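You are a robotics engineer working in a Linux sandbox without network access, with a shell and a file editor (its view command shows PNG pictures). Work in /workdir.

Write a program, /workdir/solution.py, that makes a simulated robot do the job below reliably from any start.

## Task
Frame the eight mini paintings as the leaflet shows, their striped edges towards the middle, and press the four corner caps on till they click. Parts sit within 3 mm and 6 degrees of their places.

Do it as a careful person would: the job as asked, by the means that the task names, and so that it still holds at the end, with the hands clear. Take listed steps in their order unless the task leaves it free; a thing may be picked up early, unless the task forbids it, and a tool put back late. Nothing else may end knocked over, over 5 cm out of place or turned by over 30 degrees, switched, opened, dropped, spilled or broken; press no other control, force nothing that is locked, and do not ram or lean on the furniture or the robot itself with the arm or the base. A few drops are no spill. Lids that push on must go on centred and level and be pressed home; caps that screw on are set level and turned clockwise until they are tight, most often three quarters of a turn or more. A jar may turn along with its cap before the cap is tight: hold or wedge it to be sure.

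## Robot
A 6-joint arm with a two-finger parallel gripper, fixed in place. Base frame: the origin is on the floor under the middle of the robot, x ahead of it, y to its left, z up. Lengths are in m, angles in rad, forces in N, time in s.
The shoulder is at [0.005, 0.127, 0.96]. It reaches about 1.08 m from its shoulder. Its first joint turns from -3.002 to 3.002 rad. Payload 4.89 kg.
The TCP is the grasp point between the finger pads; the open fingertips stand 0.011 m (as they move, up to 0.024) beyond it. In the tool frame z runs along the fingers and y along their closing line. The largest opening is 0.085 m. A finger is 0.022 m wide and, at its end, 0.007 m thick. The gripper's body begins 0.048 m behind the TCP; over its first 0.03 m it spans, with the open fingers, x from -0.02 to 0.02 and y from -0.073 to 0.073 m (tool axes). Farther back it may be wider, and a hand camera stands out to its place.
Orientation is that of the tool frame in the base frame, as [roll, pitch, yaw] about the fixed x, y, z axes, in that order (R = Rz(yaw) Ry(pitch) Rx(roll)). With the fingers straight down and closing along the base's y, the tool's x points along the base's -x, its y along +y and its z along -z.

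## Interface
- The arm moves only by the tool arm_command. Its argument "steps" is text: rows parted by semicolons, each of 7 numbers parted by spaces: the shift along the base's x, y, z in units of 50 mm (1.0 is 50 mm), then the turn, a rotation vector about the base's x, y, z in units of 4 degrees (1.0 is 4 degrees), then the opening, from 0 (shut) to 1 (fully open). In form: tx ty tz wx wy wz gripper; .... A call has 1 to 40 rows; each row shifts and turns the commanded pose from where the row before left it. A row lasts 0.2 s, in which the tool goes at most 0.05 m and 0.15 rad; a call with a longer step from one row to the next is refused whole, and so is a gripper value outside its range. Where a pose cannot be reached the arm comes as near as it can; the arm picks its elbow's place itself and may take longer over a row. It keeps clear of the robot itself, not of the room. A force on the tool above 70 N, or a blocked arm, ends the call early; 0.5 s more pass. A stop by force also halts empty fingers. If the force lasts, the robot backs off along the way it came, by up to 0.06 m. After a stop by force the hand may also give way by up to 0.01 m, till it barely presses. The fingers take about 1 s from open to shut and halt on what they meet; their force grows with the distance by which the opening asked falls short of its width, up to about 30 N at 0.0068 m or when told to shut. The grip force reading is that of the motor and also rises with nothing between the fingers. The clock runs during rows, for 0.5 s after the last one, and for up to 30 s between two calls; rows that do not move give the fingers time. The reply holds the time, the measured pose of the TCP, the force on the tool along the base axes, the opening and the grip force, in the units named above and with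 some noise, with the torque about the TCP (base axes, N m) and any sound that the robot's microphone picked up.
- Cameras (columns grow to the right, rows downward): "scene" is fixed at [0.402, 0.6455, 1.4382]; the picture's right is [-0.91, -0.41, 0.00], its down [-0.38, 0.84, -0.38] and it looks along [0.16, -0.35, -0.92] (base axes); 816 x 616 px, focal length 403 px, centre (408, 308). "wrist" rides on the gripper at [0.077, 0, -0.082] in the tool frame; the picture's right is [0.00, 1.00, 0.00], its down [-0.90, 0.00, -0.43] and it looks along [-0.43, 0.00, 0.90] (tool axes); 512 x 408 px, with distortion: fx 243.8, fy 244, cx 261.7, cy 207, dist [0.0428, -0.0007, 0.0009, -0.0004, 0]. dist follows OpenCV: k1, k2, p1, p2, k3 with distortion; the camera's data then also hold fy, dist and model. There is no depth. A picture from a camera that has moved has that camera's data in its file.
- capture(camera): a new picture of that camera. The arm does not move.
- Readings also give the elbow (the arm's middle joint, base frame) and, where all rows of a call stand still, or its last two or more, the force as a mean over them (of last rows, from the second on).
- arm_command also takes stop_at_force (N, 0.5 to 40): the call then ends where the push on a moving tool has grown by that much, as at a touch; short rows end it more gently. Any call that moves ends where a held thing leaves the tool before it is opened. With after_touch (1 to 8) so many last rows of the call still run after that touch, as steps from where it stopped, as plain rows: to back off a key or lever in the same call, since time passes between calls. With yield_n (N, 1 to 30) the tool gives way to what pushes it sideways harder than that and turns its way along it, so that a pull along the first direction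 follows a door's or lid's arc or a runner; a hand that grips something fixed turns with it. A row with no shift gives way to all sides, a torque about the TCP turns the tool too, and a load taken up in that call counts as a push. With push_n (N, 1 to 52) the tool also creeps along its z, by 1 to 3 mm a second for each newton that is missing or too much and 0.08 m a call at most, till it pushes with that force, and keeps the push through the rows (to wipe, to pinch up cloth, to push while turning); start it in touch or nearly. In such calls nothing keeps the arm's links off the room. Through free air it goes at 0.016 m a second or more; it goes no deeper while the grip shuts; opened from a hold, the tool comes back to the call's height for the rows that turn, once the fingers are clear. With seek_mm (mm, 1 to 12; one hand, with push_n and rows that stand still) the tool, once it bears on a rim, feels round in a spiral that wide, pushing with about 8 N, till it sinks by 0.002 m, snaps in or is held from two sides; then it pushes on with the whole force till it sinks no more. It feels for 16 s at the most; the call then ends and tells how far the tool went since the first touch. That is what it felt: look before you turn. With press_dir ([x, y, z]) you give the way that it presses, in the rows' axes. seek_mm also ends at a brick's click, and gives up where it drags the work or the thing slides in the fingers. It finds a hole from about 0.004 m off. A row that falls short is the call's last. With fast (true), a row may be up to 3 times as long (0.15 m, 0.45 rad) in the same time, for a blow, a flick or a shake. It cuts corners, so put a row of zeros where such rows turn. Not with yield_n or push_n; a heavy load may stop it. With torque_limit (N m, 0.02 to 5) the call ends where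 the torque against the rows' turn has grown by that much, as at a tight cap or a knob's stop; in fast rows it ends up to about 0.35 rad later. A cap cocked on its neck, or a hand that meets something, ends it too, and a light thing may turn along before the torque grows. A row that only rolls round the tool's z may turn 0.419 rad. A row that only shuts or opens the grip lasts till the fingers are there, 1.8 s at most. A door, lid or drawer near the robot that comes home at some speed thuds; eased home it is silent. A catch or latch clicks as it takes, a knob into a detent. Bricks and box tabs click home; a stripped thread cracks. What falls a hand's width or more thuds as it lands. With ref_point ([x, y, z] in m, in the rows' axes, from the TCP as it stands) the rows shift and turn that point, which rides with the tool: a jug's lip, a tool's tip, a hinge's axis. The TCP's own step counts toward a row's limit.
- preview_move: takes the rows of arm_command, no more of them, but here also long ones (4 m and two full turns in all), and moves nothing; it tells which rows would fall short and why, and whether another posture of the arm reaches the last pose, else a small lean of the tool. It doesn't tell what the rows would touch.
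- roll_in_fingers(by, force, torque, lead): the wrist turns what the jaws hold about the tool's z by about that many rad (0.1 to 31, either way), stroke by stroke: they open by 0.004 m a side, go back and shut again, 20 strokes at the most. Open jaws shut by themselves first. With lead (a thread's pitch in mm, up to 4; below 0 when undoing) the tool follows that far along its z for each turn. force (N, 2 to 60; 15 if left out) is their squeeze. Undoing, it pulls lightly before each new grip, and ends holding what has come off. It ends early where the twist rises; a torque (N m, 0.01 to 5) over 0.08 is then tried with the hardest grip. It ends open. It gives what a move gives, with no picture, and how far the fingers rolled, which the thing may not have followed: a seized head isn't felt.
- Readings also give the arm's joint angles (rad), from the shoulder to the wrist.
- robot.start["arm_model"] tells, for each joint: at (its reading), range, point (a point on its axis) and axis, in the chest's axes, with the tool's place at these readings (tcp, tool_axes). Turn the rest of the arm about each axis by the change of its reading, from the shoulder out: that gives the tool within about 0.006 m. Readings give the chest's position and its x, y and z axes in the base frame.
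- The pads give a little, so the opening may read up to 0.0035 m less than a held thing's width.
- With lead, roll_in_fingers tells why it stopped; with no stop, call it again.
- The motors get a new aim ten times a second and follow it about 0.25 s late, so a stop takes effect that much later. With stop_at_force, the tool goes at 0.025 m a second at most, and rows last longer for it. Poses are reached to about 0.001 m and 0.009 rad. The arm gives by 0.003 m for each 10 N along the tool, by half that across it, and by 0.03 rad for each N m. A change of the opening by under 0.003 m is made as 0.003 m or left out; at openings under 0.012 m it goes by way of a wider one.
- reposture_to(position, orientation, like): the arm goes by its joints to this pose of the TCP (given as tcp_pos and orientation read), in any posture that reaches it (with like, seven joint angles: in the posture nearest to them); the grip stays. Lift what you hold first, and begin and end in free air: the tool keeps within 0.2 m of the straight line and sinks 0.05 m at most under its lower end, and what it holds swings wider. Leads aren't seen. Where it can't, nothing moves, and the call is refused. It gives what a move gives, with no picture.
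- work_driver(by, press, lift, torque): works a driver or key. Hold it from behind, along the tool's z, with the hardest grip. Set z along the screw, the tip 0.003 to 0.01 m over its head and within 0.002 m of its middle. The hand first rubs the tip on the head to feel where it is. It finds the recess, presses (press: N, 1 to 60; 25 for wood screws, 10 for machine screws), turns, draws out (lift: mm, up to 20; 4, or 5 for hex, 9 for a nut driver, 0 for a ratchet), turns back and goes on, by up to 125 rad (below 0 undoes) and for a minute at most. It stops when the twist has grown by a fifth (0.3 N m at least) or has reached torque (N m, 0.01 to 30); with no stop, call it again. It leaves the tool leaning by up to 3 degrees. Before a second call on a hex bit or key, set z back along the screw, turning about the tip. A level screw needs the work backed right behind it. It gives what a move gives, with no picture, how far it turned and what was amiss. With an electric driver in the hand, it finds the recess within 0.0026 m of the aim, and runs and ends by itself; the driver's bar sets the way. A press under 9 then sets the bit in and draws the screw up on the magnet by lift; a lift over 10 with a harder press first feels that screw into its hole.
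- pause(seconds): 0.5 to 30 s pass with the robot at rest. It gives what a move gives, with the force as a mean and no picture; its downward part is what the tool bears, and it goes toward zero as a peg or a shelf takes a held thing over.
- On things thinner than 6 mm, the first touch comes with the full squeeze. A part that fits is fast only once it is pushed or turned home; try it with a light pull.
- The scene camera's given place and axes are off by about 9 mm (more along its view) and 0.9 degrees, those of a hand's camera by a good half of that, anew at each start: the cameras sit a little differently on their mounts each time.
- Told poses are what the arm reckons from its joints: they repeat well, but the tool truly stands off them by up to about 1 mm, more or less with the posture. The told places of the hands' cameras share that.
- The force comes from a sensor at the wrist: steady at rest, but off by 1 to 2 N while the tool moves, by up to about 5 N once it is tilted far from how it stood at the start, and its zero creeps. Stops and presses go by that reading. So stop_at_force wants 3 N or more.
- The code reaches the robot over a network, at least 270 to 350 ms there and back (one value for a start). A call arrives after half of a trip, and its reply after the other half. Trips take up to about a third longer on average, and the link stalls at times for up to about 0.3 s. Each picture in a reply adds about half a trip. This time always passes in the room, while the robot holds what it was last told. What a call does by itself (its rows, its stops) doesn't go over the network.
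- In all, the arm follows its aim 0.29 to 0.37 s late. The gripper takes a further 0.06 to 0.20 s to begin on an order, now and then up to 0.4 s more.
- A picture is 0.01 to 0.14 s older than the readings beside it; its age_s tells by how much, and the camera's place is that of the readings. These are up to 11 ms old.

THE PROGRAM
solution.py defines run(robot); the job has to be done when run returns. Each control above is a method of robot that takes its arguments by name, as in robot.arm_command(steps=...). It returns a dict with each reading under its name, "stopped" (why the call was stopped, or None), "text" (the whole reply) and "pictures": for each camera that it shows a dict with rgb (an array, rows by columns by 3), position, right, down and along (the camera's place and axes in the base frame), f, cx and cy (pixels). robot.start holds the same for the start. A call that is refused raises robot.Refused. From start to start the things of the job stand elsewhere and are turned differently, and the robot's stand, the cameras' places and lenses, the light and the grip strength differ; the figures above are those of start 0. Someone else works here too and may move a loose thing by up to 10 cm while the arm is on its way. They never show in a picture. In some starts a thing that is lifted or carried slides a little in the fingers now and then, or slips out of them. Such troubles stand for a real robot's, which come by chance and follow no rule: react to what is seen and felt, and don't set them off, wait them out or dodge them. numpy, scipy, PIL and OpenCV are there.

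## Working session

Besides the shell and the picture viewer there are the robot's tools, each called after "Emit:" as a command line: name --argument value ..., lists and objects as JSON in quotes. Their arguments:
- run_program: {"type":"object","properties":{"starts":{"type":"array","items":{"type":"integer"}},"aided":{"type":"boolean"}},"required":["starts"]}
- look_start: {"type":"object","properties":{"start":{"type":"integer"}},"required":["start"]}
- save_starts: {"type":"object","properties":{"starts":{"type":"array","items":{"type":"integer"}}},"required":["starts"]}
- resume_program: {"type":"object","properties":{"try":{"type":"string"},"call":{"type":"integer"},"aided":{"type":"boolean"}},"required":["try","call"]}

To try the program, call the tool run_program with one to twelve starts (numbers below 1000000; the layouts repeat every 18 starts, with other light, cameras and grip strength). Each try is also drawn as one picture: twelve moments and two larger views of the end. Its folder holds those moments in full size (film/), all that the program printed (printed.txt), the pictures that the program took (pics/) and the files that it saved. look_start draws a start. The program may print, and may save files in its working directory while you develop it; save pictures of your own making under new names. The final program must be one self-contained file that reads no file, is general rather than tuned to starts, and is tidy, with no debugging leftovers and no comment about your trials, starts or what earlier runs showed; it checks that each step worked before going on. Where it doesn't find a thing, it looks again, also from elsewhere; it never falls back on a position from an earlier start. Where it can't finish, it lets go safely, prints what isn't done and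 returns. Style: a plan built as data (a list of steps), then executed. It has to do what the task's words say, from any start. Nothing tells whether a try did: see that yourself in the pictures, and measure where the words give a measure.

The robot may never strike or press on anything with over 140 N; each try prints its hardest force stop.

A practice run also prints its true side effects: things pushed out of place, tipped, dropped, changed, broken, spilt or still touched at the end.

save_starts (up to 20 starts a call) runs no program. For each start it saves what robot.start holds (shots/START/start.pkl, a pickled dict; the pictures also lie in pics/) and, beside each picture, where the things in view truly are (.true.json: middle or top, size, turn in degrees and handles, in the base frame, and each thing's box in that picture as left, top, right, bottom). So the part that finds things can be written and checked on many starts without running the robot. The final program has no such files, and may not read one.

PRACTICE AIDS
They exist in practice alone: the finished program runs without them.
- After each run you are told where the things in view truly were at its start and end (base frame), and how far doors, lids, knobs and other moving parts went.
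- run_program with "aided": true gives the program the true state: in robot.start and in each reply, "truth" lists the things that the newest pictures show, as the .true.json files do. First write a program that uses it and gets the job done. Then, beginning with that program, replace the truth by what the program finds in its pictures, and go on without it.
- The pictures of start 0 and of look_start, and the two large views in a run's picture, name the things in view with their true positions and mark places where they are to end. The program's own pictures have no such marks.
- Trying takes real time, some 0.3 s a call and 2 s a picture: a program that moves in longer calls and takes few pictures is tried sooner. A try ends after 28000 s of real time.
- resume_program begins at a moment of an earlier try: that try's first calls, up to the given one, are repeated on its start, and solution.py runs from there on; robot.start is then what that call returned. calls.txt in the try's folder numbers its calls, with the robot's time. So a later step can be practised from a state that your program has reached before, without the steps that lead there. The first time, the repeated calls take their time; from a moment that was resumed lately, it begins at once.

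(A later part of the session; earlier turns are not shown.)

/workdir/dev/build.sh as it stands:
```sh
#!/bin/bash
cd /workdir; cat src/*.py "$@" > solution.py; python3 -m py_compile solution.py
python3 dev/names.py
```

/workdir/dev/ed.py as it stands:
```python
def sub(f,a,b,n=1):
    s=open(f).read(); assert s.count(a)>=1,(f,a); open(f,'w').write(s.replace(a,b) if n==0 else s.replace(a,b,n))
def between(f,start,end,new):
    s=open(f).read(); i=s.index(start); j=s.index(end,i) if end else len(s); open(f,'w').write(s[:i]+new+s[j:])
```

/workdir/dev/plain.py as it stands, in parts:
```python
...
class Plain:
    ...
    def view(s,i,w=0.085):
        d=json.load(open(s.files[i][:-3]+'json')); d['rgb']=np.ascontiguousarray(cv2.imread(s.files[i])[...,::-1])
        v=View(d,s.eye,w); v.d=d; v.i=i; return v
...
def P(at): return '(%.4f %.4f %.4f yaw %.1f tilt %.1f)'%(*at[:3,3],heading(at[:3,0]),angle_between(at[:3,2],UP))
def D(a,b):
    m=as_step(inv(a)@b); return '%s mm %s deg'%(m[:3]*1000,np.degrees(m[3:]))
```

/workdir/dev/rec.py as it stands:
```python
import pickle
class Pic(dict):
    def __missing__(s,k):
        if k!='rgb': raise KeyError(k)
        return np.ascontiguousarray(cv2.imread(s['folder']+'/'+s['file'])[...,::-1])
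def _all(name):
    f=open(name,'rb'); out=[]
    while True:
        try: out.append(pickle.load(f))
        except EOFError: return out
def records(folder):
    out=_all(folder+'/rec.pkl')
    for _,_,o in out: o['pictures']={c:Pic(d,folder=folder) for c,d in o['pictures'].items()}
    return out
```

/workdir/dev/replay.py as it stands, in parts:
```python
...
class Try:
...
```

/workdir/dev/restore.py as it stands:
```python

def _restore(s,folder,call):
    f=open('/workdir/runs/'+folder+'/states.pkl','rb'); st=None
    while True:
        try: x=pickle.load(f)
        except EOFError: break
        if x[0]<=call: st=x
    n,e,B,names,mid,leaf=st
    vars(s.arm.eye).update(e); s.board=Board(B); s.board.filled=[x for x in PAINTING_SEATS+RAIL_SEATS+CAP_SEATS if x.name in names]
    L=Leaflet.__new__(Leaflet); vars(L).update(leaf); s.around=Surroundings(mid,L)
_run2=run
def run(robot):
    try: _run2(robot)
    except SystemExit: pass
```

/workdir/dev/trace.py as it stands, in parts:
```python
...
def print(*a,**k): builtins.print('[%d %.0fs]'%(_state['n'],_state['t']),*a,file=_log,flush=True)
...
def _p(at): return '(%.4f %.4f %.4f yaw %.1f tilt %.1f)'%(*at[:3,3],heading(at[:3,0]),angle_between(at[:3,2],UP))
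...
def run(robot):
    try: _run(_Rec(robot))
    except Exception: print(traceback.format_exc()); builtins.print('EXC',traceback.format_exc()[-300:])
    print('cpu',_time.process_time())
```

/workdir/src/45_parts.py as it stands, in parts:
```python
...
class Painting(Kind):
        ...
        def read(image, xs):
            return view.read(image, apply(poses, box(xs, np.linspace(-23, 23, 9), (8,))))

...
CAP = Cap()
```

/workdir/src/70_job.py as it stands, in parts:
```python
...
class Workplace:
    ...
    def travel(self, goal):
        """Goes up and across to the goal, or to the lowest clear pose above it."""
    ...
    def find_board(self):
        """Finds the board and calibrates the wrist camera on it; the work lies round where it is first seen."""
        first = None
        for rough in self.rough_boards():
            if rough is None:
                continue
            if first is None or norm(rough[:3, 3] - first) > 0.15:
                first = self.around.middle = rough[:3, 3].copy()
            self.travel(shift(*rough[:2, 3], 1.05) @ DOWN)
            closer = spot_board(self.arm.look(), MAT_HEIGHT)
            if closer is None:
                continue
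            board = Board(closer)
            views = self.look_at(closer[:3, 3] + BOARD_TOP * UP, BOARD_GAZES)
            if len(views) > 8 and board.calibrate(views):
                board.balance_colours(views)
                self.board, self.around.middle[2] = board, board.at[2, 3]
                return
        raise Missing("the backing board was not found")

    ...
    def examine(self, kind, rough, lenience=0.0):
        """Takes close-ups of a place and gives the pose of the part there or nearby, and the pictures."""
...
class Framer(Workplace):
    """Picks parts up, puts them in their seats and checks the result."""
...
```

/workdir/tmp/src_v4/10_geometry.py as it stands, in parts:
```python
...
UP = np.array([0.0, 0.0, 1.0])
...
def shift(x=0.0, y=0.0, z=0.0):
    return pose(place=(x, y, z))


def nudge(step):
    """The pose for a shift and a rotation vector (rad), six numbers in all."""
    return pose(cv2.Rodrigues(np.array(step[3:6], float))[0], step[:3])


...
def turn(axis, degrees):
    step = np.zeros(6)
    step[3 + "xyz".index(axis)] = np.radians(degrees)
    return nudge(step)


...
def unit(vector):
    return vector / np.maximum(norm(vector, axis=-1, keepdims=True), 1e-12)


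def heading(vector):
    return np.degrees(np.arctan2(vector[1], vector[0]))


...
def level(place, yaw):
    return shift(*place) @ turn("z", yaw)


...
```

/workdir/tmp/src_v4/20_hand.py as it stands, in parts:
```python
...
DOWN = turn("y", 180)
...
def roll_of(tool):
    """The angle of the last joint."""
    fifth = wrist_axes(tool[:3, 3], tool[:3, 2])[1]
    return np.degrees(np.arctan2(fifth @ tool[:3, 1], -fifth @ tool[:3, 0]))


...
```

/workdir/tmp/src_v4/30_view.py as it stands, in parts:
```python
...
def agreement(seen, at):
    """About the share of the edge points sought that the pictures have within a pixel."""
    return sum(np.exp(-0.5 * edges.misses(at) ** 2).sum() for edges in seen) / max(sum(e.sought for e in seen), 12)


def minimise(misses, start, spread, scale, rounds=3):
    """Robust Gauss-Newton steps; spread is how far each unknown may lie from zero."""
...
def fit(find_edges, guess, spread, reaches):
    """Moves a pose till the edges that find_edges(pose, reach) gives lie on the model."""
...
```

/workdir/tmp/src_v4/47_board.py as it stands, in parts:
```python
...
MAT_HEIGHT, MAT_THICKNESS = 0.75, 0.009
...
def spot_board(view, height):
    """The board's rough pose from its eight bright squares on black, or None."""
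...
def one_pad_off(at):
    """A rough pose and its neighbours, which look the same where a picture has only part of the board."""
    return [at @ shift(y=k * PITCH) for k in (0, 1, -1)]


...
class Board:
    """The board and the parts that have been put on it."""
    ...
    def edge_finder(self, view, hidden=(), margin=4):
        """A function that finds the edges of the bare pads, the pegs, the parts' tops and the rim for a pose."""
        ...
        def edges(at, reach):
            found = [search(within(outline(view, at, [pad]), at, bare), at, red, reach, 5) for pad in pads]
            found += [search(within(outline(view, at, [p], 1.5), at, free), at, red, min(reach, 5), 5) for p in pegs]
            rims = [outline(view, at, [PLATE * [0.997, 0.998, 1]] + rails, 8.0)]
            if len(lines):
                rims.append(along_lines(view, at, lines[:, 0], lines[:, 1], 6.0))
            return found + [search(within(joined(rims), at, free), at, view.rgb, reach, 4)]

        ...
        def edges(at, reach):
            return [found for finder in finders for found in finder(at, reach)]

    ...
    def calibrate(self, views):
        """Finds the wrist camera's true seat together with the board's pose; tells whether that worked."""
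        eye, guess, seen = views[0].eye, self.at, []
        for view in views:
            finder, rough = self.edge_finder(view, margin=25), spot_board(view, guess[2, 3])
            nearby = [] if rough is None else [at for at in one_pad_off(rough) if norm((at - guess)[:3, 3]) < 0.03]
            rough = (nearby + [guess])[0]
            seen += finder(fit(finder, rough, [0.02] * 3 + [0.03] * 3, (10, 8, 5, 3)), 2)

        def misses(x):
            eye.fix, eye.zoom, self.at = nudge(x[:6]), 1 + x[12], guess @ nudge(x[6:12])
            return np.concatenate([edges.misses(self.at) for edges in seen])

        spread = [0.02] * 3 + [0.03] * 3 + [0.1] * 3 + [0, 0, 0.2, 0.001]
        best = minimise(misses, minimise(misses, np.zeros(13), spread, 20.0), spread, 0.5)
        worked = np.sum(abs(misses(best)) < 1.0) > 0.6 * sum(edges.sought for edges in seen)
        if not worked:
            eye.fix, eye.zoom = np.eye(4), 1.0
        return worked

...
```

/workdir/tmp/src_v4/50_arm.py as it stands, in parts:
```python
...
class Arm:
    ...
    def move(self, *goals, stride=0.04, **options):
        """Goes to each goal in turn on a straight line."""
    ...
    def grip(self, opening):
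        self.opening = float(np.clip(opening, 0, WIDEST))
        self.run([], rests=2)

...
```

```bash
cd /workdir && cat > tmp/e.py <<'E'
exec(open('/workdir/dev/ed.py').read())
sub('src/70_job.py','len(views) > 8 and','len(views) > 7 and')
between('src/47_board.py','            seen += finder(fit(','        if not worked:','''            seen.append(finder(fit(finder, rough, [0.02] * 3 + [0.03] * 3, (10, 8, 5, 3)), 2))

        def adopt(x):
            eye.fix, eye.zoom, self.at = nudge(x[:6]), 1 + x[12], guess @ nudge(x[6:12])

        def misses(x):
            adopt(x)
            return np.concatenate([edges.misses(self.at) for in_view in seen for edges in in_view])

        spread = [0.02] * 3 + [0.03] * 3 + [0.1] * 3 + [0, 0, 0.2, 0.001]
        adopt(reduce(lambda x, scale: minimise(misses, x, spread, scale), (20, 3, 0.5), np.zeros(13)))
        worked = sum(agreement(in_view, self.at) < 0.35 for in_view in seen) < 3
''')
E
python3 tmp/e.py; grep -n -A26 "def calibrate" src/47_board.py
cat > tmp/t.py <<'E'
exec(open('/workdir/dev/lib.py').read()); exec(open('/workdir/dev/plain.py').read()); exec(open('/workdir/dev/replay.py').read())
T=Plain('038_start76'); B=Board(spot_board(T.view(4),MAT_HEIGHT)); T.eye.fix,T.eye.zoom=np.eye(4),1.0
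t=time.process_time(); print(B.calibrate([T.view(i) for i in list(range(6,20,2))+[26,30,36,40]]),P(B.at),time.process_time()-t)
T=Try('025_start56')
for I in (list(range(6,20,2))+[62,66,72,76],list(range(24,38,2))+[62,66,72,76],list(range(42,56,2))+[62,66,72,76],[6,8]+list(range(46,56,2))+[62,66,72,76]):
    T.eye.fix,T.eye.zoom=np.eye(4),1.0; B=Board(spot_board(T.view(I[0]-2),MAT_HEIGHT)); print(B.calibrate([T.view(i) for i in I]),P(B.at),D(np.eye(4),T.eye.fix))
E
python3 tmp/t.py; rm -rf runs/038_start76/pics/[1-9][0-9][0-9][0-9]_*; dev/build.sh dev/trace.py
```

```text
132:    def calibrate(self, views):
133-        """Finds the wrist camera's true seat together with the board's pose; tells whether that worked."""
134-        eye, guess, seen = views[0].eye, self.at, []
135-        for view in views:
136-            finder, rough = self.edge_finder(view, margin=25), spot_board(view, guess[2, 3])
137-            nearby = [] if rough is None else [at for at in one_pad_off(rough) if norm((at - guess)[:3, 3]) < 0.03]
138-            rough = (nearby + [guess])[0]
139-            seen.append(finder(fit(finder, rough, [0.02] * 3 + [0.03] * 3, (10, 8, 5, 3)), 2))
140-
141-        def adopt(x):
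142-            eye.fix, eye.zoom, self.at = nudge(x[:6]), 1 + x[12], guess @ nudge(x[6:12])
143-
144-        def misses(x):
145-            adopt(x)
146-            return np.concatenate([edges.misses(self.at) for in_view in seen for edges in in_view])
147-
148-        spread = [0.02] * 3 + [0.03] * 3 + [0.1] * 3 + [0, 0, 0.2, 0.001]
149-        adopt(reduce(lambda x, scale: minimise(misses, x, spread, scale), (20, 3, 0.5), np.zeros(13)))
150-        worked = sum(agreement(in_view, self.at) < 0.35 for in_view in seen) < 3
151-        if not worked:
152-            eye.fix, eye.zoom = np.eye(4), 1.0
153-        return worked
154-
155-    def balance_colours(self, views):
156-        """Sets the camera's white balance so that the bare board is neutral."""
157-        spots = apply(self.at, [(x, y, BOARD_TOP) for x in (-0.072, 0.072) for y in np.arange(-0.1, 0.1, 0.002)])
158-        black = np.vstack([view.read(view.rgb, spots)[view.sees(spots)] for view in views])
calibrated True
True (0.5831 0.2080 0.7486 yaw 0.6 tilt 0.0) 9.372734934000002
False (0.5208 0.1973 0.8067 yaw 0.7 tilt 0.0) [0. 0. 0.] mm [0. 0. 0.] deg
True (0.5211 0.1667 0.7490 yaw 0.8 tilt 0.0) [-4.55 -1.24  5.39] mm [0.33 0.07 0.15] deg
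True (0.5210 0.1667 0.7486 yaw 0.8 tilt 0.0) [-4.48 -1.48  5.8 ] mm [0.33 0.06 0.15] deg
False (0.5206 0.1973 0.8063 yaw 0.7 tilt 0.0) [0. 0. 0.] mm [0. 0. 0.] deg
unused ['extra']
```

```bash
cd /workdir && cat > tmp/t.py <<'E'
exec(open('/workdir/dev/lib.py').read()); exec(open('/workdir/dev/plain.py').read()); exec(open('/workdir/dev/replay.py').read())
T=Try('025_start56'); eye=T.eye; eye.fix=np.eye(4); eye.zoom=1.0
for k in (4,22,40):
  guess=spot_board(T.view(k),MAT_HEIGHT); B=Board(guess); print(P(guess))
  for view in [T.view(i) for i in range(k+2,k+16,2)]:
    finder, rough = B.edge_finder(view, margin=25), spot_board(view, guess[2, 3])
    nearby = [] if rough is None else [at for at in one_pad_off(rough) if norm((at - guess)[:3, 3]) < 0.03]
    r = (nearby + [guess])[0]
    a=fit(finder, r, [0.02] * 3 + [0.03] * 3, (10, 8, 5, 3)); E=finder(a,2); print(view.i,rough is not None and P(rough),len(nearby),P(a),'%.2f'%agreement(E,a))
E
python3 tmp/t.py
```

```text
(0.5200 0.2000 0.7500 yaw 3.0 tilt 0.0)
6 (0.5200 0.2000 0.7500 yaw 3.0 tilt 0.0) 1 (0.5212 0.2011 0.7550 yaw 0.8 tilt 0.4) 0.82
8 (0.5200 0.1700 0.7500 yaw 3.0 tilt 0.0) 0 (0.5216 0.1953 0.7555 yaw 1.3 tilt 1.8) 0.18
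10 (0.5800 0.2350 0.7500 yaw -87.0 tilt 0.0) 0 (0.5166 0.1960 0.7544 yaw 0.9 tilt 0.5) 0.24
12 (0.5200 0.2300 0.7500 yaw -3.0 tilt 0.0) 0 (0.5193 0.1940 0.7541 yaw 0.8 tilt 0.3) 0.15
14 (0.5200 0.1750 0.7500 yaw 3.0 tilt 0.0) 1 (0.5202 0.1729 0.7525 yaw 1.0 tilt 0.1) 0.83
16 (0.5250 0.1650 0.7500 yaw 3.0 tilt 0.0) 0 (0.5246 0.2047 0.7544 yaw 1.0 tilt 0.7) 0.23
18 (0.5200 0.1700 0.7500 yaw 3.0 tilt 0.0) 0 (0.5217 0.2084 0.7546 yaw 1.0 tilt 0.3) 0.12
(0.5200 0.1700 0.7500 yaw 3.0 tilt 0.0)
24 (0.5200 0.1700 0.7500 yaw 3.0 tilt 0.0) 1 (0.5211 0.1710 0.7546 yaw 0.9 tilt 0.4) 0.81
26 (0.5200 0.1700 0.7500 yaw 3.0 tilt 0.0) 1 (0.5223 0.1680 0.7561 yaw 0.8 tilt 0.5) 0.70
28 (0.5150 0.2350 0.7500 yaw 3.0 tilt 0.0) 1 (0.5169 0.1667 0.7547 yaw 1.0 tilt 0.4) 0.83
30 (0.5200 0.1650 0.7500 yaw -3.0 tilt 0.0) 1 (0.5196 0.1627 0.7545 yaw 0.9 tilt 0.2) 0.88
32 (0.5200 0.1750 0.7500 yaw 3.0 tilt 0.0) 1 (0.5203 0.1730 0.7522 yaw 1.0 tilt 0.1) 0.84
34 (0.5250 0.1000 0.7500 yaw 3.0 tilt 0.0) 1 (0.5252 0.1671 0.7546 yaw 0.9 tilt 0.4) 0.93
36 (0.5200 0.1700 0.7500 yaw 3.0 tilt 0.0) 1 (0.5224 0.1707 0.7546 yaw 0.9 tilt 0.2) 0.83
(0.5200 0.1700 0.7500 yaw 3.0 tilt 0.0)
42 (0.5200 0.1700 0.7500 yaw 3.0 tilt 0.0) 1 (0.5211 0.1707 0.7548 yaw 0.9 tilt 0.4) 0.73
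44 (0.5200 0.1700 0.7500 yaw 3.0 tilt 0.0) 1 (0.5225 0.1678 0.7563 yaw 0.8 tilt 0.5) 0.76
46 (0.5150 0.2350 0.7500 yaw 3.0 tilt 0.0) 1 (0.5167 0.1666 0.7545 yaw 1.0 tilt 0.3) 0.89
48 (0.5250 0.2300 0.7500 yaw -3.0 tilt 0.0) 1 (0.5195 0.1629 0.7544 yaw 0.9 tilt 0.2) 0.84
50 (0.5200 0.1750 0.7500 yaw 3.0 tilt 0.0) 1 (0.5200 0.1729 0.7523 yaw 0.9 tilt 0.1) 0.81
52 (0.5250 0.1650 0.7500 yaw 3.0 tilt 0.0) 1 (0.5251 0.1669 0.7548 yaw 0.9 tilt 0.3) 0.84
54 (0.5200 0.1700 0.7500 yaw 3.0 tilt 0.0) 1 (0.5222 0.1707 0.7549 yaw 0.9 tilt 0.1) 0.81
```

Emit:
run_program --starts '[76,81,82,83,84,85]' --aided false

```text
start 76: the program ran to its end; ended at 1076 s after 553 calls; force stops 0; side effects: none; picture: runs/040_start76/film.png
truly, at the start (base frame, m): backing board middle [0.582, 0.208, 0.772], turned -89.0 degrees; mini painting middle [0.709, -0.17, 0.757], turned 79.0 degrees; mini painting middle [0.575, 0.507, 0.757], turned -30.0 degrees; mini painting middle [0.605, 0.623, 0.756], turned -10.0 degrees; mini painting middle [0.622, -0.15, 0.757], turned -64.0 degrees; mini painting middle [0.543, -0.042, 0.757], turned 65.0 degrees; mini painting middle [0.686, 0.604, 0.757], turned -173.0 degrees; mini painting middle [0.691, 0.006, 0.757], turned 9.0 degrees; mini painting middle [0.461, 0.519, 0.755], turned 50.0 degrees; long frame rail middle [0.719, 0.21, 0.759], turned -89.0 degrees; short frame rail middle [0.766, 0.598, 0.759], turned -97.0 degrees; long frame rail middle [0.771, 0.21, 0.759], turned -89.0 degrees; short frame rail middle [0.799, -0.11, 0.759], turned 98.0 degrees; corner cap middle [0.793, 0.473, 0.756], turned 12.0 degrees; corner cap middle [0.752, 0.45, 0.756], turned 48.0 degrees; corner cap middle [0.476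, -0.082, 0.756], turned 76.0 degrees
truly, at the end (base frame, m): backing board middle [0.583, 0.208, 0.772], turned -89.0 degrees; mini painting middle [0.615, 0.308, 0.775], turned -89.0 degrees; mini painting middle [0.616, 0.242, 0.775], turned -89.0 degrees; mini painting middle [0.616, 0.176, 0.775], turned -89.0 degrees; mini painting middle [0.618, 0.11, 0.775], turned -89.0 degrees; mini painting middle [0.549, 0.307, 0.775], turned -90.0 degrees; mini painting middle [0.55, 0.241, 0.775], turned -89.0 degrees; mini painting middle [0.551, 0.176, 0.775], turned -89.0 degrees; mini painting middle [0.551, 0.109, 0.775], turned -89.0 degrees; long frame rail middle [0.667, 0.209, 0.777], turned -89.0 degrees; short frame rail middle [0.582, 0.358, 0.777], turned -179.0 degrees; long frame rail middle [0.499, 0.207, 0.777], turned -89.0 degrees; short frame rail middle [0.585, 0.058, 0.777], turned -180.0 degrees; corner cap middle [0.497, 0.357, 0.795], turned -3.0 degrees; corner cap middle [0.665, 0.359, 0.795], turned 34.0 degrees; corner cap middle [0.668, 0.059, 0.795], turned 91.0 degrees

start 81: the program ran to its end; ended at 1176 s after 585 calls; force stops 0; side effects: none; picture: runs/040_start81/film.png
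truly, at the start (base frame, m): backing board middle [0.687, 0.322, 0.772], turned -90.0 degrees; mini painting middle [0.609, 0.106, 0.757], turned 32.0 degrees; mini painting middle [0.713, 0.602, 0.757], turned -159.0 degrees; mini painting middle [0.628, 0.567, 0.757], turned -90.0 degrees; mini painting middle [0.809, -0.078, 0.757], turned 72.0 degrees; mini painting middle [0.761, 0.115, 0.757], turned -90.0 degrees; mini painting middle [0.575, 0.66, 0.756], turned -164.0 degrees; mini painting middle [0.67, -0.092, 0.756], turned -78.0 degrees; mini painting middle [0.897, 0.625, 0.757], turned -172.0 degrees; long frame rail middle [0.813, 0.215, 0.759], turned 89.0 degrees; short frame rail middle [0.713, 0.729, 0.759], turned 10.0 degrees; long frame rail middle [0.876, 0.321, 0.759], turned -90.0 degrees; short frame rail middle [0.885, 0.054, 0.759], turned 92.0 degrees; corner cap middle [0.568, 0.564, 0.748], turned -62.0 degrees; corner cap middle [0.655, 0.681, 0.756], turned -98.0 degrees; corner cap middle [0.755, 0.031, 0.756], turned 57.0 degrees
truly, at the end (base frame, m): backing board middle [0.688, 0.322, 0.772], turned -90.0 degrees; mini painting middle [0.722, 0.42, 0.775], turned -90.0 degrees; mini painting middle [0.722, 0.354, 0.775], turned -90.0 degrees; mini painting middle [0.721, 0.288, 0.775], turned -91.0 degrees; mini painting middle [0.721, 0.223, 0.775], turned -90.0 degrees; mini painting middle [0.655, 0.421, 0.775], turned -91.0 degrees; mini painting middle [0.655, 0.355, 0.775], turned -90.0 degrees; mini painting middle [0.655, 0.288, 0.775], turned -90.0 degrees; mini painting middle [0.655, 0.223, 0.775], turned -90.0 degrees; long frame rail middle [0.604, 0.322, 0.777], turned 90.0 degrees; short frame rail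 middle [0.688, 0.472, 0.777], turned 180.0 degrees; long frame rail middle [0.772, 0.321, 0.777], turned -90.0 degrees; short frame rail middle [0.687, 0.172, 0.777], turned 180.0 degrees; corner cap middle [0.773, 0.471, 0.795], turned -75.0 degrees; corner cap middle [0.605, 0.472, 0.795], turned -113.0 degrees; corner cap middle [0.603, 0.172, 0.795], turned 72.0 degrees

start 82: the program ran to its end; ended at 1352 s after 747 calls; force stops 0; side effects: none; picture: runs/040_start82/film.png
truly, at the start (base frame, m): backing board middle [0.492, 0.191, 0.772], turned 91.0 degrees; mini painting middle [0.592, -0.082, 0.757], turned -144.0 degrees; mini painting middle [0.528, 0.556, 0.757], turned -133.0 degrees; mini painting middle [0.631, 0.433, 0.757], turned 38.0 degrees; mini painting middle [0.572, -0.206, 0.757], turned 179.0 degrees; mini painting middle [0.766, -0.13, 0.754], turned 2.0 degrees; mini painting middle [0.441, 0.553, 0.757], turned -136.0 degrees; mini painting middle [0.435, -0.173, 0.757], turned 119.0 degrees; mini painting middle [0.447, 0.424, 0.757], turned -48.0 degrees; long frame rail middle [0.667, 0.165, 0.759], turned -90.0 degrees; short frame rail middle [0.693, 0.525, 0.759], turned 88.0 degrees; long frame rail middle [0.719, 0.165, 0.759], turned -90.0 degrees; short frame rail middle [0.69, -0.198, 0.759], turned -97.0 degrees; corner cap middle [0.744, 0.353, 0.756], turned -105.0 degrees; corner cap middle [0.624, 0.541, 0.756], turned -86.0 degrees; corner cap middle [0.438, -0.031, 0.756], turned 168.0 degrees
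truly, at the end (base frame, m): backing board middle [0.496, 0.191, 0.772], turned 92.0 degrees; mini painting middle [0.527, 0.292, 0.775], turned -88.0 degrees; mini painting middle [0.528, 0.225, 0.775], turned -88.0 degrees; mini painting middle [0.531, 0.16, 0.775], turned -88.0 degrees; mini painting middle [0.533, 0.093, 0.775], turned -88.0 degrees; mini painting middle [0.46, 0.289, 0.775], turned -89.0 degrees; mini painting middle [0.462, 0.224, 0.775], turned -88.0 degrees; mini painting middle [0.465, 0.158, 0.775], turned -88.0 degrees; mini painting middle [0.466, 0.092, 0.775], turned -89.0 degrees; long frame rail middle [0.58, 0.194, 0.777], turned -88.0 degrees; short frame rail middle [0.491, 0.341, 0.777], turned 2.0 degrees; long frame rail middle [0.412, 0.189, 0.777], turned -88.0 degrees; short frame rail middle [0.501, 0.042, 0.777], turned 2.0 degrees; corner cap middle [0.575, 0.344, 0.795], turned -103.0 degrees; corner cap middle [0.407, 0.339, 0.795], turned -84.0 degrees; corner cap middle [0.417, 0.039, 0.795], turned -174.0 degrees

start 83: the program ran to its end; ended at 1144 s after 554 calls; force stops 0; side effects: none; picture: runs/040_start83/film.png
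truly, at the start (base frame, m): backing board middle [0.597, 0.341, 0.772], turned 93.0 degrees; mini painting middle [0.576, -0.049, 0.756], turned -113.0 degrees; mini painting middle [0.828, 0.658, 0.757], turned -161.0 degrees; mini painting middle [0.72, 0.698, 0.757], turned 19.0 degrees; mini painting middle [0.655, 0.104, 0.757], turned 90.0 degrees; mini painting middle [0.558, 0.107, 0.757], turned -82.0 degrees; mini painting middle [0.512, 0.668, 0.755], turned -172.0 degrees; mini painting middle [0.751, 0.015, 0.757], turned 23.0 degrees; mini painting middle [0.656, 0.59, 0.757], turned 172.0 degrees; long frame rail middle [0.767, 0.365, 0.759], turned -90.0 degrees; short frame rail middle [0.703, 0.804, 0.75], turned -2.0 degrees; long frame rail middle [0.819, 0.365, 0.759], turned -90.0 degrees; short frame rail middle [0.81, 0.07, 0.759], turned -90.0 degrees; corner cap middle [0.704, 0.53, 0.756], turned 179.0 degrees; corner cap middle [0.619, 0.722, 0.756], turned 85.0 degrees; corner cap middle [0.769, 0.163, 0.756], turned 75.0 degrees
truly, at the end (base frame, m): backing board middle [0.598, 0.341, 0.772], turned 93.0 degrees; mini painting middle [0.625, 0.442, 0.775], turned -87.0 degrees; mini painting middle [0.629, 0.377, 0.775], turned -87.0 degrees; mini painting middle [0.631, 0.311, 0.775], turned -88.0 degrees; mini painting middle [0.636, 0.245, 0.775], turned -87.0 degrees; mini painting middle [0.559, 0.439, 0.775], turned -87.0 degrees; mini painting middle [0.563, 0.373, 0.775], turned -87.0 degrees; mini painting middle [0.567, 0.308, 0.775], turned -87.0 degrees; mini painting middle [0.569, 0.24, 0.775], turned -87.0 degrees; long frame rail middle [0.682, 0.346, 0.777], turned -87.0 degrees; short frame rail middle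 [0.59, 0.491, 0.777], turned 3.0 degrees; long frame rail middle [0.514, 0.337, 0.777], turned -87.0 degrees; short frame rail middle [0.605, 0.191, 0.777], turned 3.0 degrees; corner cap middle [0.674, 0.496, 0.795], turned -178.0 degrees; corner cap middle [0.506, 0.487, 0.795], turned 72.0 degrees; corner cap middle [0.689, 0.196, 0.795], turned 79.0 degrees

start 84: the program ran to its end; ended at 1640 s after 867 calls; force stops 0; side effects: mo cap2 on the floor; picture: runs/040_start84/film.png
truly, at the start (base frame, m): backing board middle [0.633, 0.178, 0.772], turned -91.0 degrees; mini painting middle [0.567, -0.065, 0.757], turned -1.0 degrees; mini painting middle [0.645, 0.573, 0.757], turned 46.0 degrees; mini painting middle [0.564, 0.449, 0.757], turned 152.0 degrees; mini painting middle [0.591, -0.162, 0.757], turned -68.0 degrees; mini painting middle [0.652, -0.067, 0.757], turned 89.0 degrees; mini painting middle [0.759, 0.512, 0.757], turned -88.0 degrees; mini painting middle [0.756, -0.183, 0.757], turned -3.0 degrees; mini painting middle [0.542, 0.588, 0.755], turned 31.0 degrees; long frame rail middle [0.776, 0.26, 0.759], turned -95.0 degrees; short frame rail middle [0.845, 0.49, 0.759], turned 101.0 degrees; long frame rail middle [0.822, 0.174, 0.759], turned -91.0 degrees; short frame rail middle [0.805, -0.121, 0.759], turned -91.0 degrees; corner cap middle [0.499, 0.528, 0.747], turned 16.0 degrees; corner cap middle [0.652, 0.364, 0.756], turned -151.0 degrees; corner cap middle [0.859, -0.136, 0.747], turned 60.0 degrees
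truly, at the end (base frame, m): backing board middle [0.632, 0.178, 0.772], turned -92.0 degrees; mini painting middle [0.668, 0.276, 0.775], turned -92.0 degrees; mini painting middle [0.666, 0.209, 0.775], turned -92.0 degrees; mini painting middle [0.664, 0.144, 0.775], turned -92.0 degrees; mini painting middle [0.662, 0.078, 0.775], turned -92.0 degrees; mini painting middle [0.602, 0.278, 0.775], turned -92.0 degrees; mini painting middle [0.6, 0.212, 0.775], turned -91.0 degrees; mini painting middle [0.598, 0.146, 0.775], turned -92.0 degrees; mini painting middle [0.596, 0.08, 0.775], turned -92.0 degrees; long frame rail middle [0.716, 0.175, 0.777], turned -92.0 degrees; short frame rail middle [0.637, 0.328, 0.777], turned -2.0 degrees; long frame rail middle [0.547, 0.181, 0.777], turned -92.0 degrees; short frame rail middle [0.627, 0.028, 0.777], turned -2.0 degrees; corner cap middle [0.553, 0.331, 0.795], turned -155.0 degrees; corner cap middle [0.721, 0.325, 0.795], turned -77.0 degrees; corner cap middle [0.711, 0.025, 0.795], turned -15.0 degrees

start 85: the program ran to its end; ended at 1260 s after 640 calls; force stops 0; side effects: none; picture: runs/040_start85/film.png
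truly, at the start (base frame, m): backing board middle [0.53, 0.265, 0.772], turned -90.0 degrees; mini painting middle [0.531, -0.151, 0.756], turned 31.0 degrees; mini painting middle [0.583, 0.644, 0.757], turned 99.0 degrees; mini painting middle [0.436, 0.476, 0.757], turned 168.0 degrees; mini painting middle [0.611, 0.02, 0.757], turned 84.0 degrees; mini painting middle [0.638, -0.135, 0.757], turned -131.0 degrees; mini painting middle [0.435, 0.609, 0.757], turned -158.0 degrees; mini painting middle [0.414, -0.07, 0.756], turned 111.0 degrees; mini painting middle [0.514, 0.5, 0.757], turned 110.0 degrees; long frame rail middle [0.667, 0.265, 0.759], turned -90.0 degrees; short frame rail middle [0.71, 0.56, 0.759], turned -90.0 degrees; long frame rail middle [0.719, 0.265, 0.759], turned -90.0 degrees; short frame rail middle [0.751, 0.015, 0.759], turned -171.0 degrees; corner cap middle [0.497, 0.654, 0.756], turned 48.0 degrees; corner cap middle [0.777, 0.541, 0.747], turned -10.0 degrees; corner cap middle [0.774, -0.038, 0.747], turned -116.0 degrees
truly, at the end (base frame, m): backing board middle [0.53, 0.265, 0.772], turned -90.0 degrees; mini painting middle [0.563, 0.364, 0.775], turned -90.0 degrees; mini painting middle [0.563, 0.298, 0.775], turned -90.0 degrees; mini painting middle [0.562, 0.233, 0.775], turned -90.0 degrees; mini painting middle [0.563, 0.166, 0.775], turned -90.0 degrees; mini painting middle [0.497, 0.364, 0.775], turned -90.0 degrees; mini painting middle [0.497, 0.298, 0.775], turned -90.0 degrees; mini painting middle [0.497, 0.232, 0.775], turned -90.0 degrees; mini painting middle [0.498, 0.167, 0.775], turned -90.0 degrees; long frame rail middle [0.614, 0.265, 0.777], turned -90.0 degrees; short frame rail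 middle [0.529, 0.415, 0.777], turned -180.0 degrees; long frame rail middle [0.446, 0.265, 0.777], turned -90.0 degrees; short frame rail middle [0.529, 0.115, 0.777], turned 180.0 degrees; corner cap middle [0.446, 0.415, 0.795], turned 33.0 degrees; corner cap middle [0.614, 0.415, 0.795], turned 107.0 degrees; corner cap middle [0.446, 0.115, 0.795], turned -67.0 degrees
```

```bash
cd /workdir; cat dev/sum.sh; dev/sum.sh runs/040* | cut -c1-200; grep -h calibrate runs/040*/log.txt | cut -c1-150
```

```text
#!/bin/bash
for d in "$@"; do echo "## $d"; grep -E "Trying|Stopped:|framed|Error|Traceback|calibrate False|leaflet None" $d/log.txt | cut -c1-150; done
## runs/040_start76
[470 934s] Trying the near left cap again: it slipped out of the fingers.
[551 1071s] The paintings are framed and all four caps have clicked.
## runs/040_start81
[420 858s] Trying the far left cap again: the fingers met something above it.
[583 1171s] The paintings are framed and all four caps have clicked.
## runs/040_start82
[745 1347s] The paintings are framed and all four caps have clicked.
## runs/040_start83
[552 1138s] The paintings are framed and all four caps have clicked.
## runs/040_start84
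[667 1325s] Trying the near right cap again: it slipped out of the fingers.
[865 1635s] Stopped: no loose corner cap was found. Not done: fit the near right cap; press the near right cap till it clicks; check that the painting
## runs/040_start85
[638 1255s] The paintings are framed and all four caps have clicked.
[26 48s] calibrate True (0.5831 0.2080 0.7485 yaw 0.6 tilt 0.0) [-9.66  1.16  0.72] mm [ 0.02 -0.01 -0.58] deg 0.9997571031057672
[26 51s] calibrate True (0.6875 0.3218 0.7488 yaw -0.2 tilt 0.0) [-2.44 -2.76 11.83] mm [ 0.52  0.09 -0.2 ] deg 1.0001274777809674
[26 46s] calibrate True (0.4921 0.1906 0.7487 yaw 1.0 tilt 0.0) [ 4.29 -1.21  5.93] mm [ 0.33  0.34 -0.61] deg 0.9982072929793702
[26 49s] calibrate True (0.5968 0.3413 0.7489 yaw 2.9 tilt 0.0) [-5.39 -2.23 -7.73] mm [ 0.37 -0.25 -0.33] deg 1.0000157367265041
[26 49s] calibrate True (0.6333 0.1785 0.7493 yaw -1.4 tilt 0.0) [-2.23 -6.2  -3.78] mm [ 0.02  0.34 -0.05] deg 0.9993208391350693
[26 46s] calibrate True (0.5299 0.2653 0.7490 yaw 0.0 tilt 0.0) [-3.02 -3.9  11.58] mm [0.06 0.24 0.02] deg 1.0001934991445243
```

```bash
cd /workdir && awk '/===== far left cap/{f=1} f' runs/040_start84/log.txt | grep -v "  board " | cut -c1-230 | head -150
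```

```text
[510 1000s] ===== far left cap
[510 1000s]  examine corner cap (0.6530 0.3640 0.7593 yaw 0.0 tilt 0.0)
[516 1012s]   measure corner cap (0.6517 0.3643 0.7558 yaw 0.0 tilt 0.0) share 0.81 
[516 1012s]   move final True cost 0.9/0.9 lean 0 tcp [-0.  -0.  19.2] slack 13 roll 81/3 tooltilt 0/0 goal (0.7206 0.3251 0.7948 yaw 103.2 tilt 0.0) cpu 2.4
[521 1028s]   picked; precheck 0.2 mm share 0.75 w 0.0166
[523 1034s]   in hand [ 0.    0.   -0.38] [0. 0. 0.] share 0.75 prior 0.69 toolx [-0.95 -0.3 ] 
[525 1036s]   in hand [ 0.   -0.    0.21] [ 0. -0.  0.] share 0.71 prior 0.72 toolx [-0.97 -0.23] 
[526 1038s]   settled after 1 [ 0.14 -0.15  0.39] mm [-0.21 -0.11 -0.12] deg
[527 1041s]   fed True calls 1 [0.7  1.11]
[527 1041s]   let go at [ 83.91 150.69  46.61]
[534 1052s]   sits far left cap True [0.09 0.02 0.24] mm [-1.25 -3.48  1.32] deg share 0.86 True
[537 1058s]     {'stop_at_force': 4} [0.72, 0.3255, 0.8278] F [-0.2, 0.3, 1.7] T [-0.05, -0.07, -0.02] w 0.0 stopped in row 8: the force on the tool ch  
[538 1060s]     {'push_n': 18} [0.7205, 0.3255, 0.8274] F [-4.7, -1.5, 19.3] T [-0.09, 0.1, -0.01] w 0.0 None  [-3.6, -0.99, 15.29]
[539 1062s]     {'push_n': 28} [0.7202, 0.3251, 0.8265] F [-6.9, -2.1, 27.3] T [-0.09, 0.18, -0.01] w 0.0 None snap [-6.84, -2.07, 25.75]
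[540 1064s] ===== far right cap
[540 1064s]  examine corner cap (0.7190 -0.0260 0.7593 yaw 0.0 tilt 0.0)
[546 1073s]   measure corner cap (0.7193 -0.0248 0.7560 yaw 0.0 tilt 0.0) share 0.80 
[546 1073s]   move final True cost 0.5/0.6 lean 0 tcp [-0.   0.  19.2] slack 13 roll 31/7 tooltilt 0/0 goal (0.7119 0.0256 0.7948 yaw 73.4 tilt 0.0) cpu 2.1
[551 1088s]   picked; precheck 0.2 mm share 0.85 w 0.0166
[553 1090s]   in hand [-0.    0.   -0.48] [0. 0. 0.] share 0.70 prior 0.61 toolx [-0.92  0.38] 
[555 1092s]   in hand [0.  0.  0.8] [-0. -0.  0.] share 0.73 prior 0.59 toolx [-0.96  0.29] 
[558 1098s]   settled after 3 [-0.6  -0.17 -0.34] mm [-0.21  0.17  0.17] deg
[559 1100s]     {'stop_at_force': 4.5} [0.7113, 0.0249, 0.8181] F [-0.2, 1.2, 0.9] T [-0.12, -0.03, -0.02] w 0.0166 stopped in row 9: the force on the tool ch  
[560 1100s]   in hand [ 0.    0.   -0.84] [-0. -0. -0.] share 0.71 prior 0.43 toolx [-0.96  0.29] 
[561 1103s]     {'push_n': 6, 'yield_n': 1} [0.7117, 0.025, 0.814] F [0.7, 0.7, 2.9] T [-0.05, 0.1, 0.0] w 0.0166 None  [0.43, 0.86, 1.34]
[561 1103s]   fed True calls 3 [0.5  0.99]
[561 1103s]   let go at [  84.49 -149.94   46.49]
[568 1113s]   sits far right cap True [-0.16 -0.42  0.52] mm [-4.66 -3.66  0.44] deg share 0.91 True
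[571 1119s]     {'stop_at_force': 4} [0.7118, 0.0247, 0.828] F [0.2, 0.3, 2.2] T [-0.01, -0.02, -0.01] w 0.0 stopped in row 8: the force on the tool ch  
[572 1122s]     {'push_n': 18} [0.7117, 0.0249, 0.8265] F [-3.1, 0.7, 17.1] T [0.04, 0.15, 0.0] w 0.0 None snap [-2.33, 0.79, 14.39]
[573 1124s] ===== near left cap
[573 1124s]  examine corner cap (0.4990 0.5280 0.7593 yaw 0.0 tilt 0.0)
[579 1134s]   measure corner cap (0.4986 0.5280 0.7475 yaw 0.0 tilt 180.0) share 0.67 
[579 1134s]   move final False cost 0.1/7.2 lean 0 tcp [ 0.  -0.  19.2] slack 13 roll -6/12 tooltilt 0/0 goal (0.5850 0.4900 0.7568 yaw -70.0 tilt 180.0) cpu 7.0
[584 1153s]   picked; precheck 0.2 mm share 0.83 w 0.0166
[587 1160s]   let go at [-56.88 310.86   7.13]
[590 1166s]  examine corner cap (0.5850 0.4900 0.7568 yaw -70.0 tilt 180.0)
[596 1175s]   measure corner cap (0.5850 0.4898 0.7568 yaw 0.0 tilt 180.0) share 0.65 
[596 1175s]   move final False cost 17.6/29.9 lean 30 tcp [-4.1  -0.   21.16] slack 13 roll 2/19 tooltilt 30/45 goal (0.5850 0.4900 0.7594 yaw -90.0 tilt 105.0) cpu 4.7
[601 1191s]   picked; precheck 0.2 mm share 0.78 w 0.0166
[604 1200s]     {'stop_at_force': 4} [0.6043, 0.4901, 0.7742] F [-0.8, 0.9, 0.2] T [-0.05, -0.05, 0.09] w 0.0166 stopped in row 6: the force on the tool ch  
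[604 1200s]   let go at [-56.81 310.7   15.87]
[607 1206s]  examine corner cap (0.5850 0.4900 0.7594 yaw -90.0 tilt 105.0)
[613 1214s]   measure corner cap (0.5882 0.4891 0.7575 yaw 150.0 tilt 90.0) share 0.81 
[613 1214s]   move final False cost 19.6/28.1 lean 30 tcp [-8.1   0.   20.16] slack 13 roll 34/19 tooltilt 30/45 goal (0.5850 0.4900 0.7587 yaw 180.0 tilt 15.0) cpu 0.6
[618 1227s]   picked; precheck 0.2 mm share 0.84 w 0.0166
[621 1235s]     {'stop_at_force': 4} [0.6034, 0.4899, 0.7742] F [-1.3, 1.2, -0.8] T [-0.09, -0.04, 0.14] w 0.0166 stopped in row 9: the force on the tool ch  
[621 1235s]   let go at [-56.1  310.45  12.25]
[624 1242s]  examine corner cap (0.5850 0.4900 0.7587 yaw 180.0 tilt 15.0)
[630 1250s]   measure corner cap (0.5883 0.4888 0.7558 yaw 0.0 tilt 0.0) share 0.78 
[630 1250s]   move final True cost 0.0/0.1 lean 0 tcp [ 0.   0.  19.2] slack 13 roll 2/-7 tooltilt 0/0 goal (0.5528 0.3303 0.7948 yaw 28.2 tilt 0.0) cpu 1.9
[635 1263s]   picked; precheck 0.1 mm share 0.79 w 0.0166
[637 1266s]   in hand [ 0.  -0.  -0.6] [-0. -0. -0.] share 0.60 prior 0.51 toolx [-0.83 -0.55] 
[639 1268s]   in hand [ 0.    0.   -0.09] [ 0.  0. -0.] share 0.65 prior 0.65 toolx [-0.88 -0.48] 
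[640 1270s]   settled after 1 [ 0.1  -0.21 -0.65] mm [-0.02 -0.11  0.26] deg
[641 1273s]     {'stop_at_force': 4.5} [0.5532, 0.3316, 0.8191] F [0.0, 0.5, 1.1] T [-0.05, 0.0, -0.03] w 0.0166 stopped in row 9: the force on the tool ch  
[642 1273s]   in hand [ 0.    0.   -0.28] [ 0.  0. -0.] share 0.82 prior 0.83 toolx [-0.88 -0.47] 
[643 1276s]     {'push_n': 6, 'yield_n': 1} [0.5533, 0.3316, 0.8152] F [0.5, 0.7, 1.2] T [-0.08, 0.06, -0.01] w 0.0166 None  [0.18, 0.8, 1.21]
[643 1276s]   fed True calls 3 [0.73 1.43]
[643 1276s]   let go at [-83.48 150.51  46.93]
[650 1286s]   sits near left cap True [0.74 0.19 0.53] mm [ 0.8  -3.53  3.08] deg share 0.84 True
[653 1293s]     {'stop_at_force': 4} [0.5534, 0.3307, 0.8277] F [0.5, 0.3, 2.1] T [-0.04, 0.05, -0.01] w 0.0 stopped in row 8: the force on the tool ch  
[654 1295s]     {'push_n': 18} [0.5532, 0.3304, 0.8265] F [-3.9, -0.9, 17.6] T [-0.13, 0.09, -0.02] w 0.0 None snap [-2.61, -1.09, 14.45]
[655 1297s] ===== near right cap
[655 1297s]  examine corner cap (0.8530 -0.1340 0.7593 yaw 0.0 tilt 0.0)
[661 1307s]   measure corner cap (0.8595 -0.1363 0.7469 yaw 0.0 tilt 0.0) share 0.78 
[661 1307s]   move final True cost 1.7/1.8 lean 0 tcp [ 0.   0.  19.2] slack 13 roll -19/5 tooltilt 0/0 goal (0.5429 0.0312 0.7948 yaw -16.9 tilt 0.0) cpu 2.1
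[666 1320s]   picked; precheck 0.1 mm share 0.80 w 0.0166
[667 1325s]     {} [0.542, -0.0341, 0.8043] F [0.6, 0.9, 1.1] T [-0.13, 0.08, -0.02] w 0.0 stopped in row 19: the held thing left the  
[667 1325s] Trying the near right cap again: it slipped out of the fingers.
[667 1325s]  examine corner cap (0.5414 -0.0338 0.7853 yaw -24.5 tilt 0.1)
[668 1327s]     {} [0.6149, 0.0251, 0.8424] F [0.5, 0.6, 1.8] T [-0.08, 0.09, -0.05] w 0.0851 None thud, thud 
[685 1349s]   measure corner cap (0.6019 0.1119 0.7813 yaw 0.0 tilt 90.0) share 0.12 
[685 1349s]  examine corner cap (0.7750 0.3900 0.7593 yaw 0.0 tilt 0.0)
[703 1376s] survey
[723 1411s]  examine corner cap (0.7750 0.3900 0.7593 yaw 0.0 tilt 0.0)
[741 1440s]  examine corner cap (0.9850 -0.0500 0.7593 yaw 0.0 tilt 0.0)
[753 1461s]   measure corner cap (1.0308 -0.0593 0.7552 yaw 60.0 tilt 90.0) share 0.14 
[753 1461s]  examine corner cap (0.7570 -0.0280 0.7593 yaw 0.0 tilt 0.0)
[759 1469s] survey
[779 1499s]  examine corner cap (0.9690 -0.0420 0.7593 yaw 0.0 tilt 0.0)
[791 1523s]  examine corner cap (0.7750 0.3880 0.7593 yaw 0.0 tilt 0.0)
[809 1548s]  examine corner cap (0.7550 -0.0320 0.7593 yaw 0.0 tilt 0.0)
[827 1573s] survey
[847 1606s]  examine corner cap (0.7750 0.3900 0.7593 yaw 0.0 tilt 0.0)
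[865 1635s]   measure corner cap (0.7173 0.1457 0.7815 yaw 0.0 tilt 90.0) share 0.03 
[865 1635s]   measure corner cap (0.6962 0.1502 0.8466 yaw 120.0 tilt 90.0) share 0.11 
[865 1635s] Stopped: no loose corner cap was found. Not done: fit the near right cap; press the near right cap till it clicks; check that the paintings still sit.
[867 1640s] cpu 123.039672393
```

View /workdir/runs/040_start84/film.png

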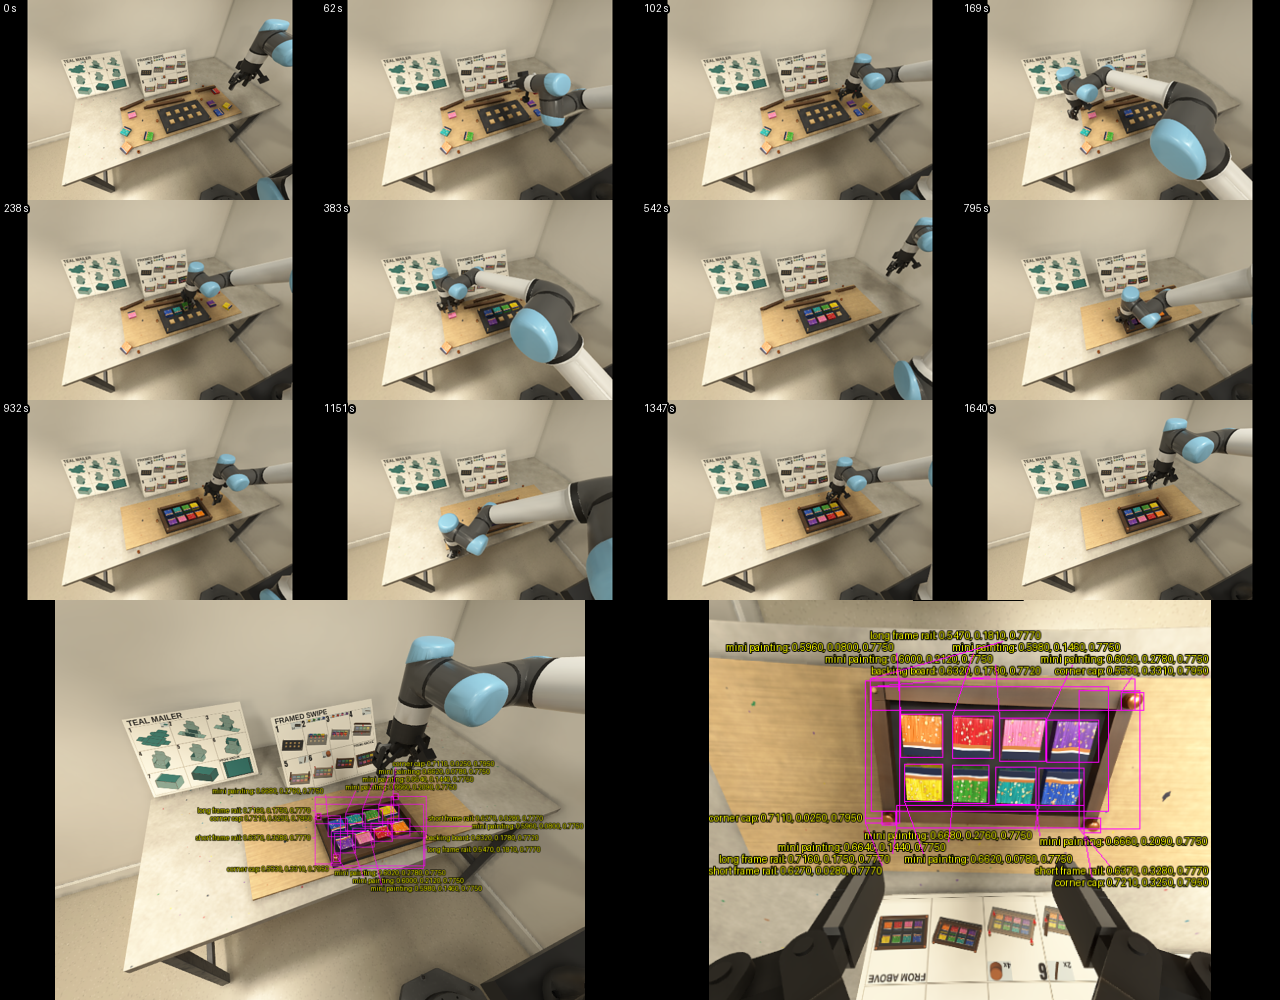

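```bash
cd /workdir && for f in runs/0[1-4]*/log.txt; do grep -B3 -A7 "cap again: it slipped" $f | grep -E "picked|left the|measure|thud" | cut -c1-150 | sed "s|^|$(basename $(dirname $f)) |" | head -9; done; echo; grep -h "slipped" runs/0*/log.txt runs/027*/printed.txt runs/038*/printed.txt | sed 's/.*Trying the //; s/ again.*//' | awk '{print $NF}' | sort | uniq -c; ls runs | cut -d_ -f1 | uniq -c | tr '\n' ' '
```

```text
025_start56 [566 1177s]   picked; precheck 0.2 mm share 0.84 w 0.0168
025_start56 [567 1181s]     {} [0.4519, -0.054, 0.8036] F [0.7, 0.3, -0.9] T [-0.02, 0.11, 0.02] w 0.0 stopped in row 15: the held thing left the  
025_start56 [579 1197s]   measure corner cap (0.4944 -0.0757 0.7554 yaw 0.0 tilt 0.0) share 0.80 
025_start56 [584 1211s]   picked; precheck 0.1 mm share 0.91 w 0.0168
025_start57 [451 875s]   picked; precheck 0.2 mm share 0.86 w 0.0168
025_start57 [452 877s]     {} [0.6112, 0.5516, 0.8051] F [0.4, 0.3, -0.3] T [-0.06, 0.06, 0.0] w 0.0 stopped in row 10: the held thing left the  
025_start57 [464 893s]   measure corner cap (0.6327 0.6054 0.7570 yaw 0.0 tilt 180.0) share 0.68 
025_start57 [469 909s]   picked; precheck 0.3 mm share 0.80 w 0.0168
025_start57 [481 930s]   measure corner cap (0.5297 0.5402 0.7568 yaw 0.0 tilt 180.0) share 0.67 
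028_start72 [445 944s]   picked; precheck 0.1 mm share 0.94 w 0.0168
028_start72 [446 947s]     {} [0.609, 0.1372, 0.8037] F [0.4, -0.1, 1.8] T [-0.01, 0.03, 0.01] w 0.0 stopped in row 7: the held thing left the   
028_start72 [452 954s]   measure corner cap (0.6062 0.1416 0.8401 yaw 120.0 tilt 90.0) share 0.07 
028_start72 [458 963s]   measure corner cap (0.6399 0.1724 0.7572 yaw 30.0 tilt 90.0) share 0.81 
028_start72 [463 977s]   picked; precheck 0.3 mm share 0.95 w 0.0148
040_start76 [470 934s]     {} [0.4974, 0.3646, 0.8551] F [-0.4, -0.7, 0.3] T [0.12, -0.04, -0.02] w 0.0 stopped in row 6: the held thing left the   
040_start76 [490 959s]   measure corner cap (0.4982 0.4086 0.7548 yaw 0.0 tilt 0.0) share 0.82 
040_start84 [666 1320s]   picked; precheck 0.1 mm share 0.80 w 0.0166
040_start84 [667 1325s]     {} [0.542, -0.0341, 0.8043] F [0.6, 0.9, 1.1] T [-0.13, 0.08, -0.02] w 0.0 stopped in row 19: the held thing left the  
040_start84 [668 1327s]     {} [0.6149, 0.0251, 0.8424] F [0.5, 0.6, 1.8] T [-0.08, 0.09, -0.05] w 0.0851 None thud, thud 
040_start84 [685 1349s]   measure corner cap (0.6019 0.1119 0.7813 yaw 0.0 tilt 90.0) share 0.12 

      6 cap
      3 fingers
      4 painting
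      3 rail
      2 020       4 021       3 022       2 024       6 025       8 026      12 027       2 028       1 029       1 030       1 031       1 032       1 033       1 034       1 035       1 036       1 037       6 038       6 040 
```

```bash
cd /workdir && cat dev/regrasp.py | head -20; cat > dev/rolltest.py <<'E'

def _run(robot):
    s=Framer(robot); _restore(s,'040_start84',613); arm=s.arm
    at=level((0.5882,0.4891,0.7575),0)
    for v in (0.02,0.03,0.045,0.06,0.09):
        found=s.examine(CAP,at)
        if not found: builtins.print('gone'); return
        at=found[0]; builtins.print('cap',_p(at),at[:3,2])
        way=unit(np.cross(at[:3,2],UP)); way*=np.sign(way@(np.array([0.70,0.47,0])-at[:3,3]))
        tool=level(at[:3,3]*[1,1,0]+(0.7565+0.024)*UP-0.03*way,heading(way)+90)@DOWN
        if abs(roll_of(tool))>90: tool=tool@turn('z',180)
        arm.opening=0; s.travel(tool); arm.grip(0); arm.move(tool,stride=0.01)
        arm.move(shift(*0.03*way)@tool,stride=v*0.2)
        arm.run([],rests=20); builtins.print('pushed at',v,'to',(at[:3,3]+0.016*way)*1000)
    found=s.examine(CAP,at); builtins.print(found and _p(found[0]))
E
dev/build.sh dev/trace.py dev/restore.py dev/rolltest.py
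```

```text
def _feel(s):
    _restore(s,*FROM[:2]); seat=RAIL_SEATS[FROM[2]]
    s.survey(); s.fit_part(seat,s.board.pose_of(seat))
def build_plan(): return [('d',_feel,())]
unused ['n', 'extra']
```

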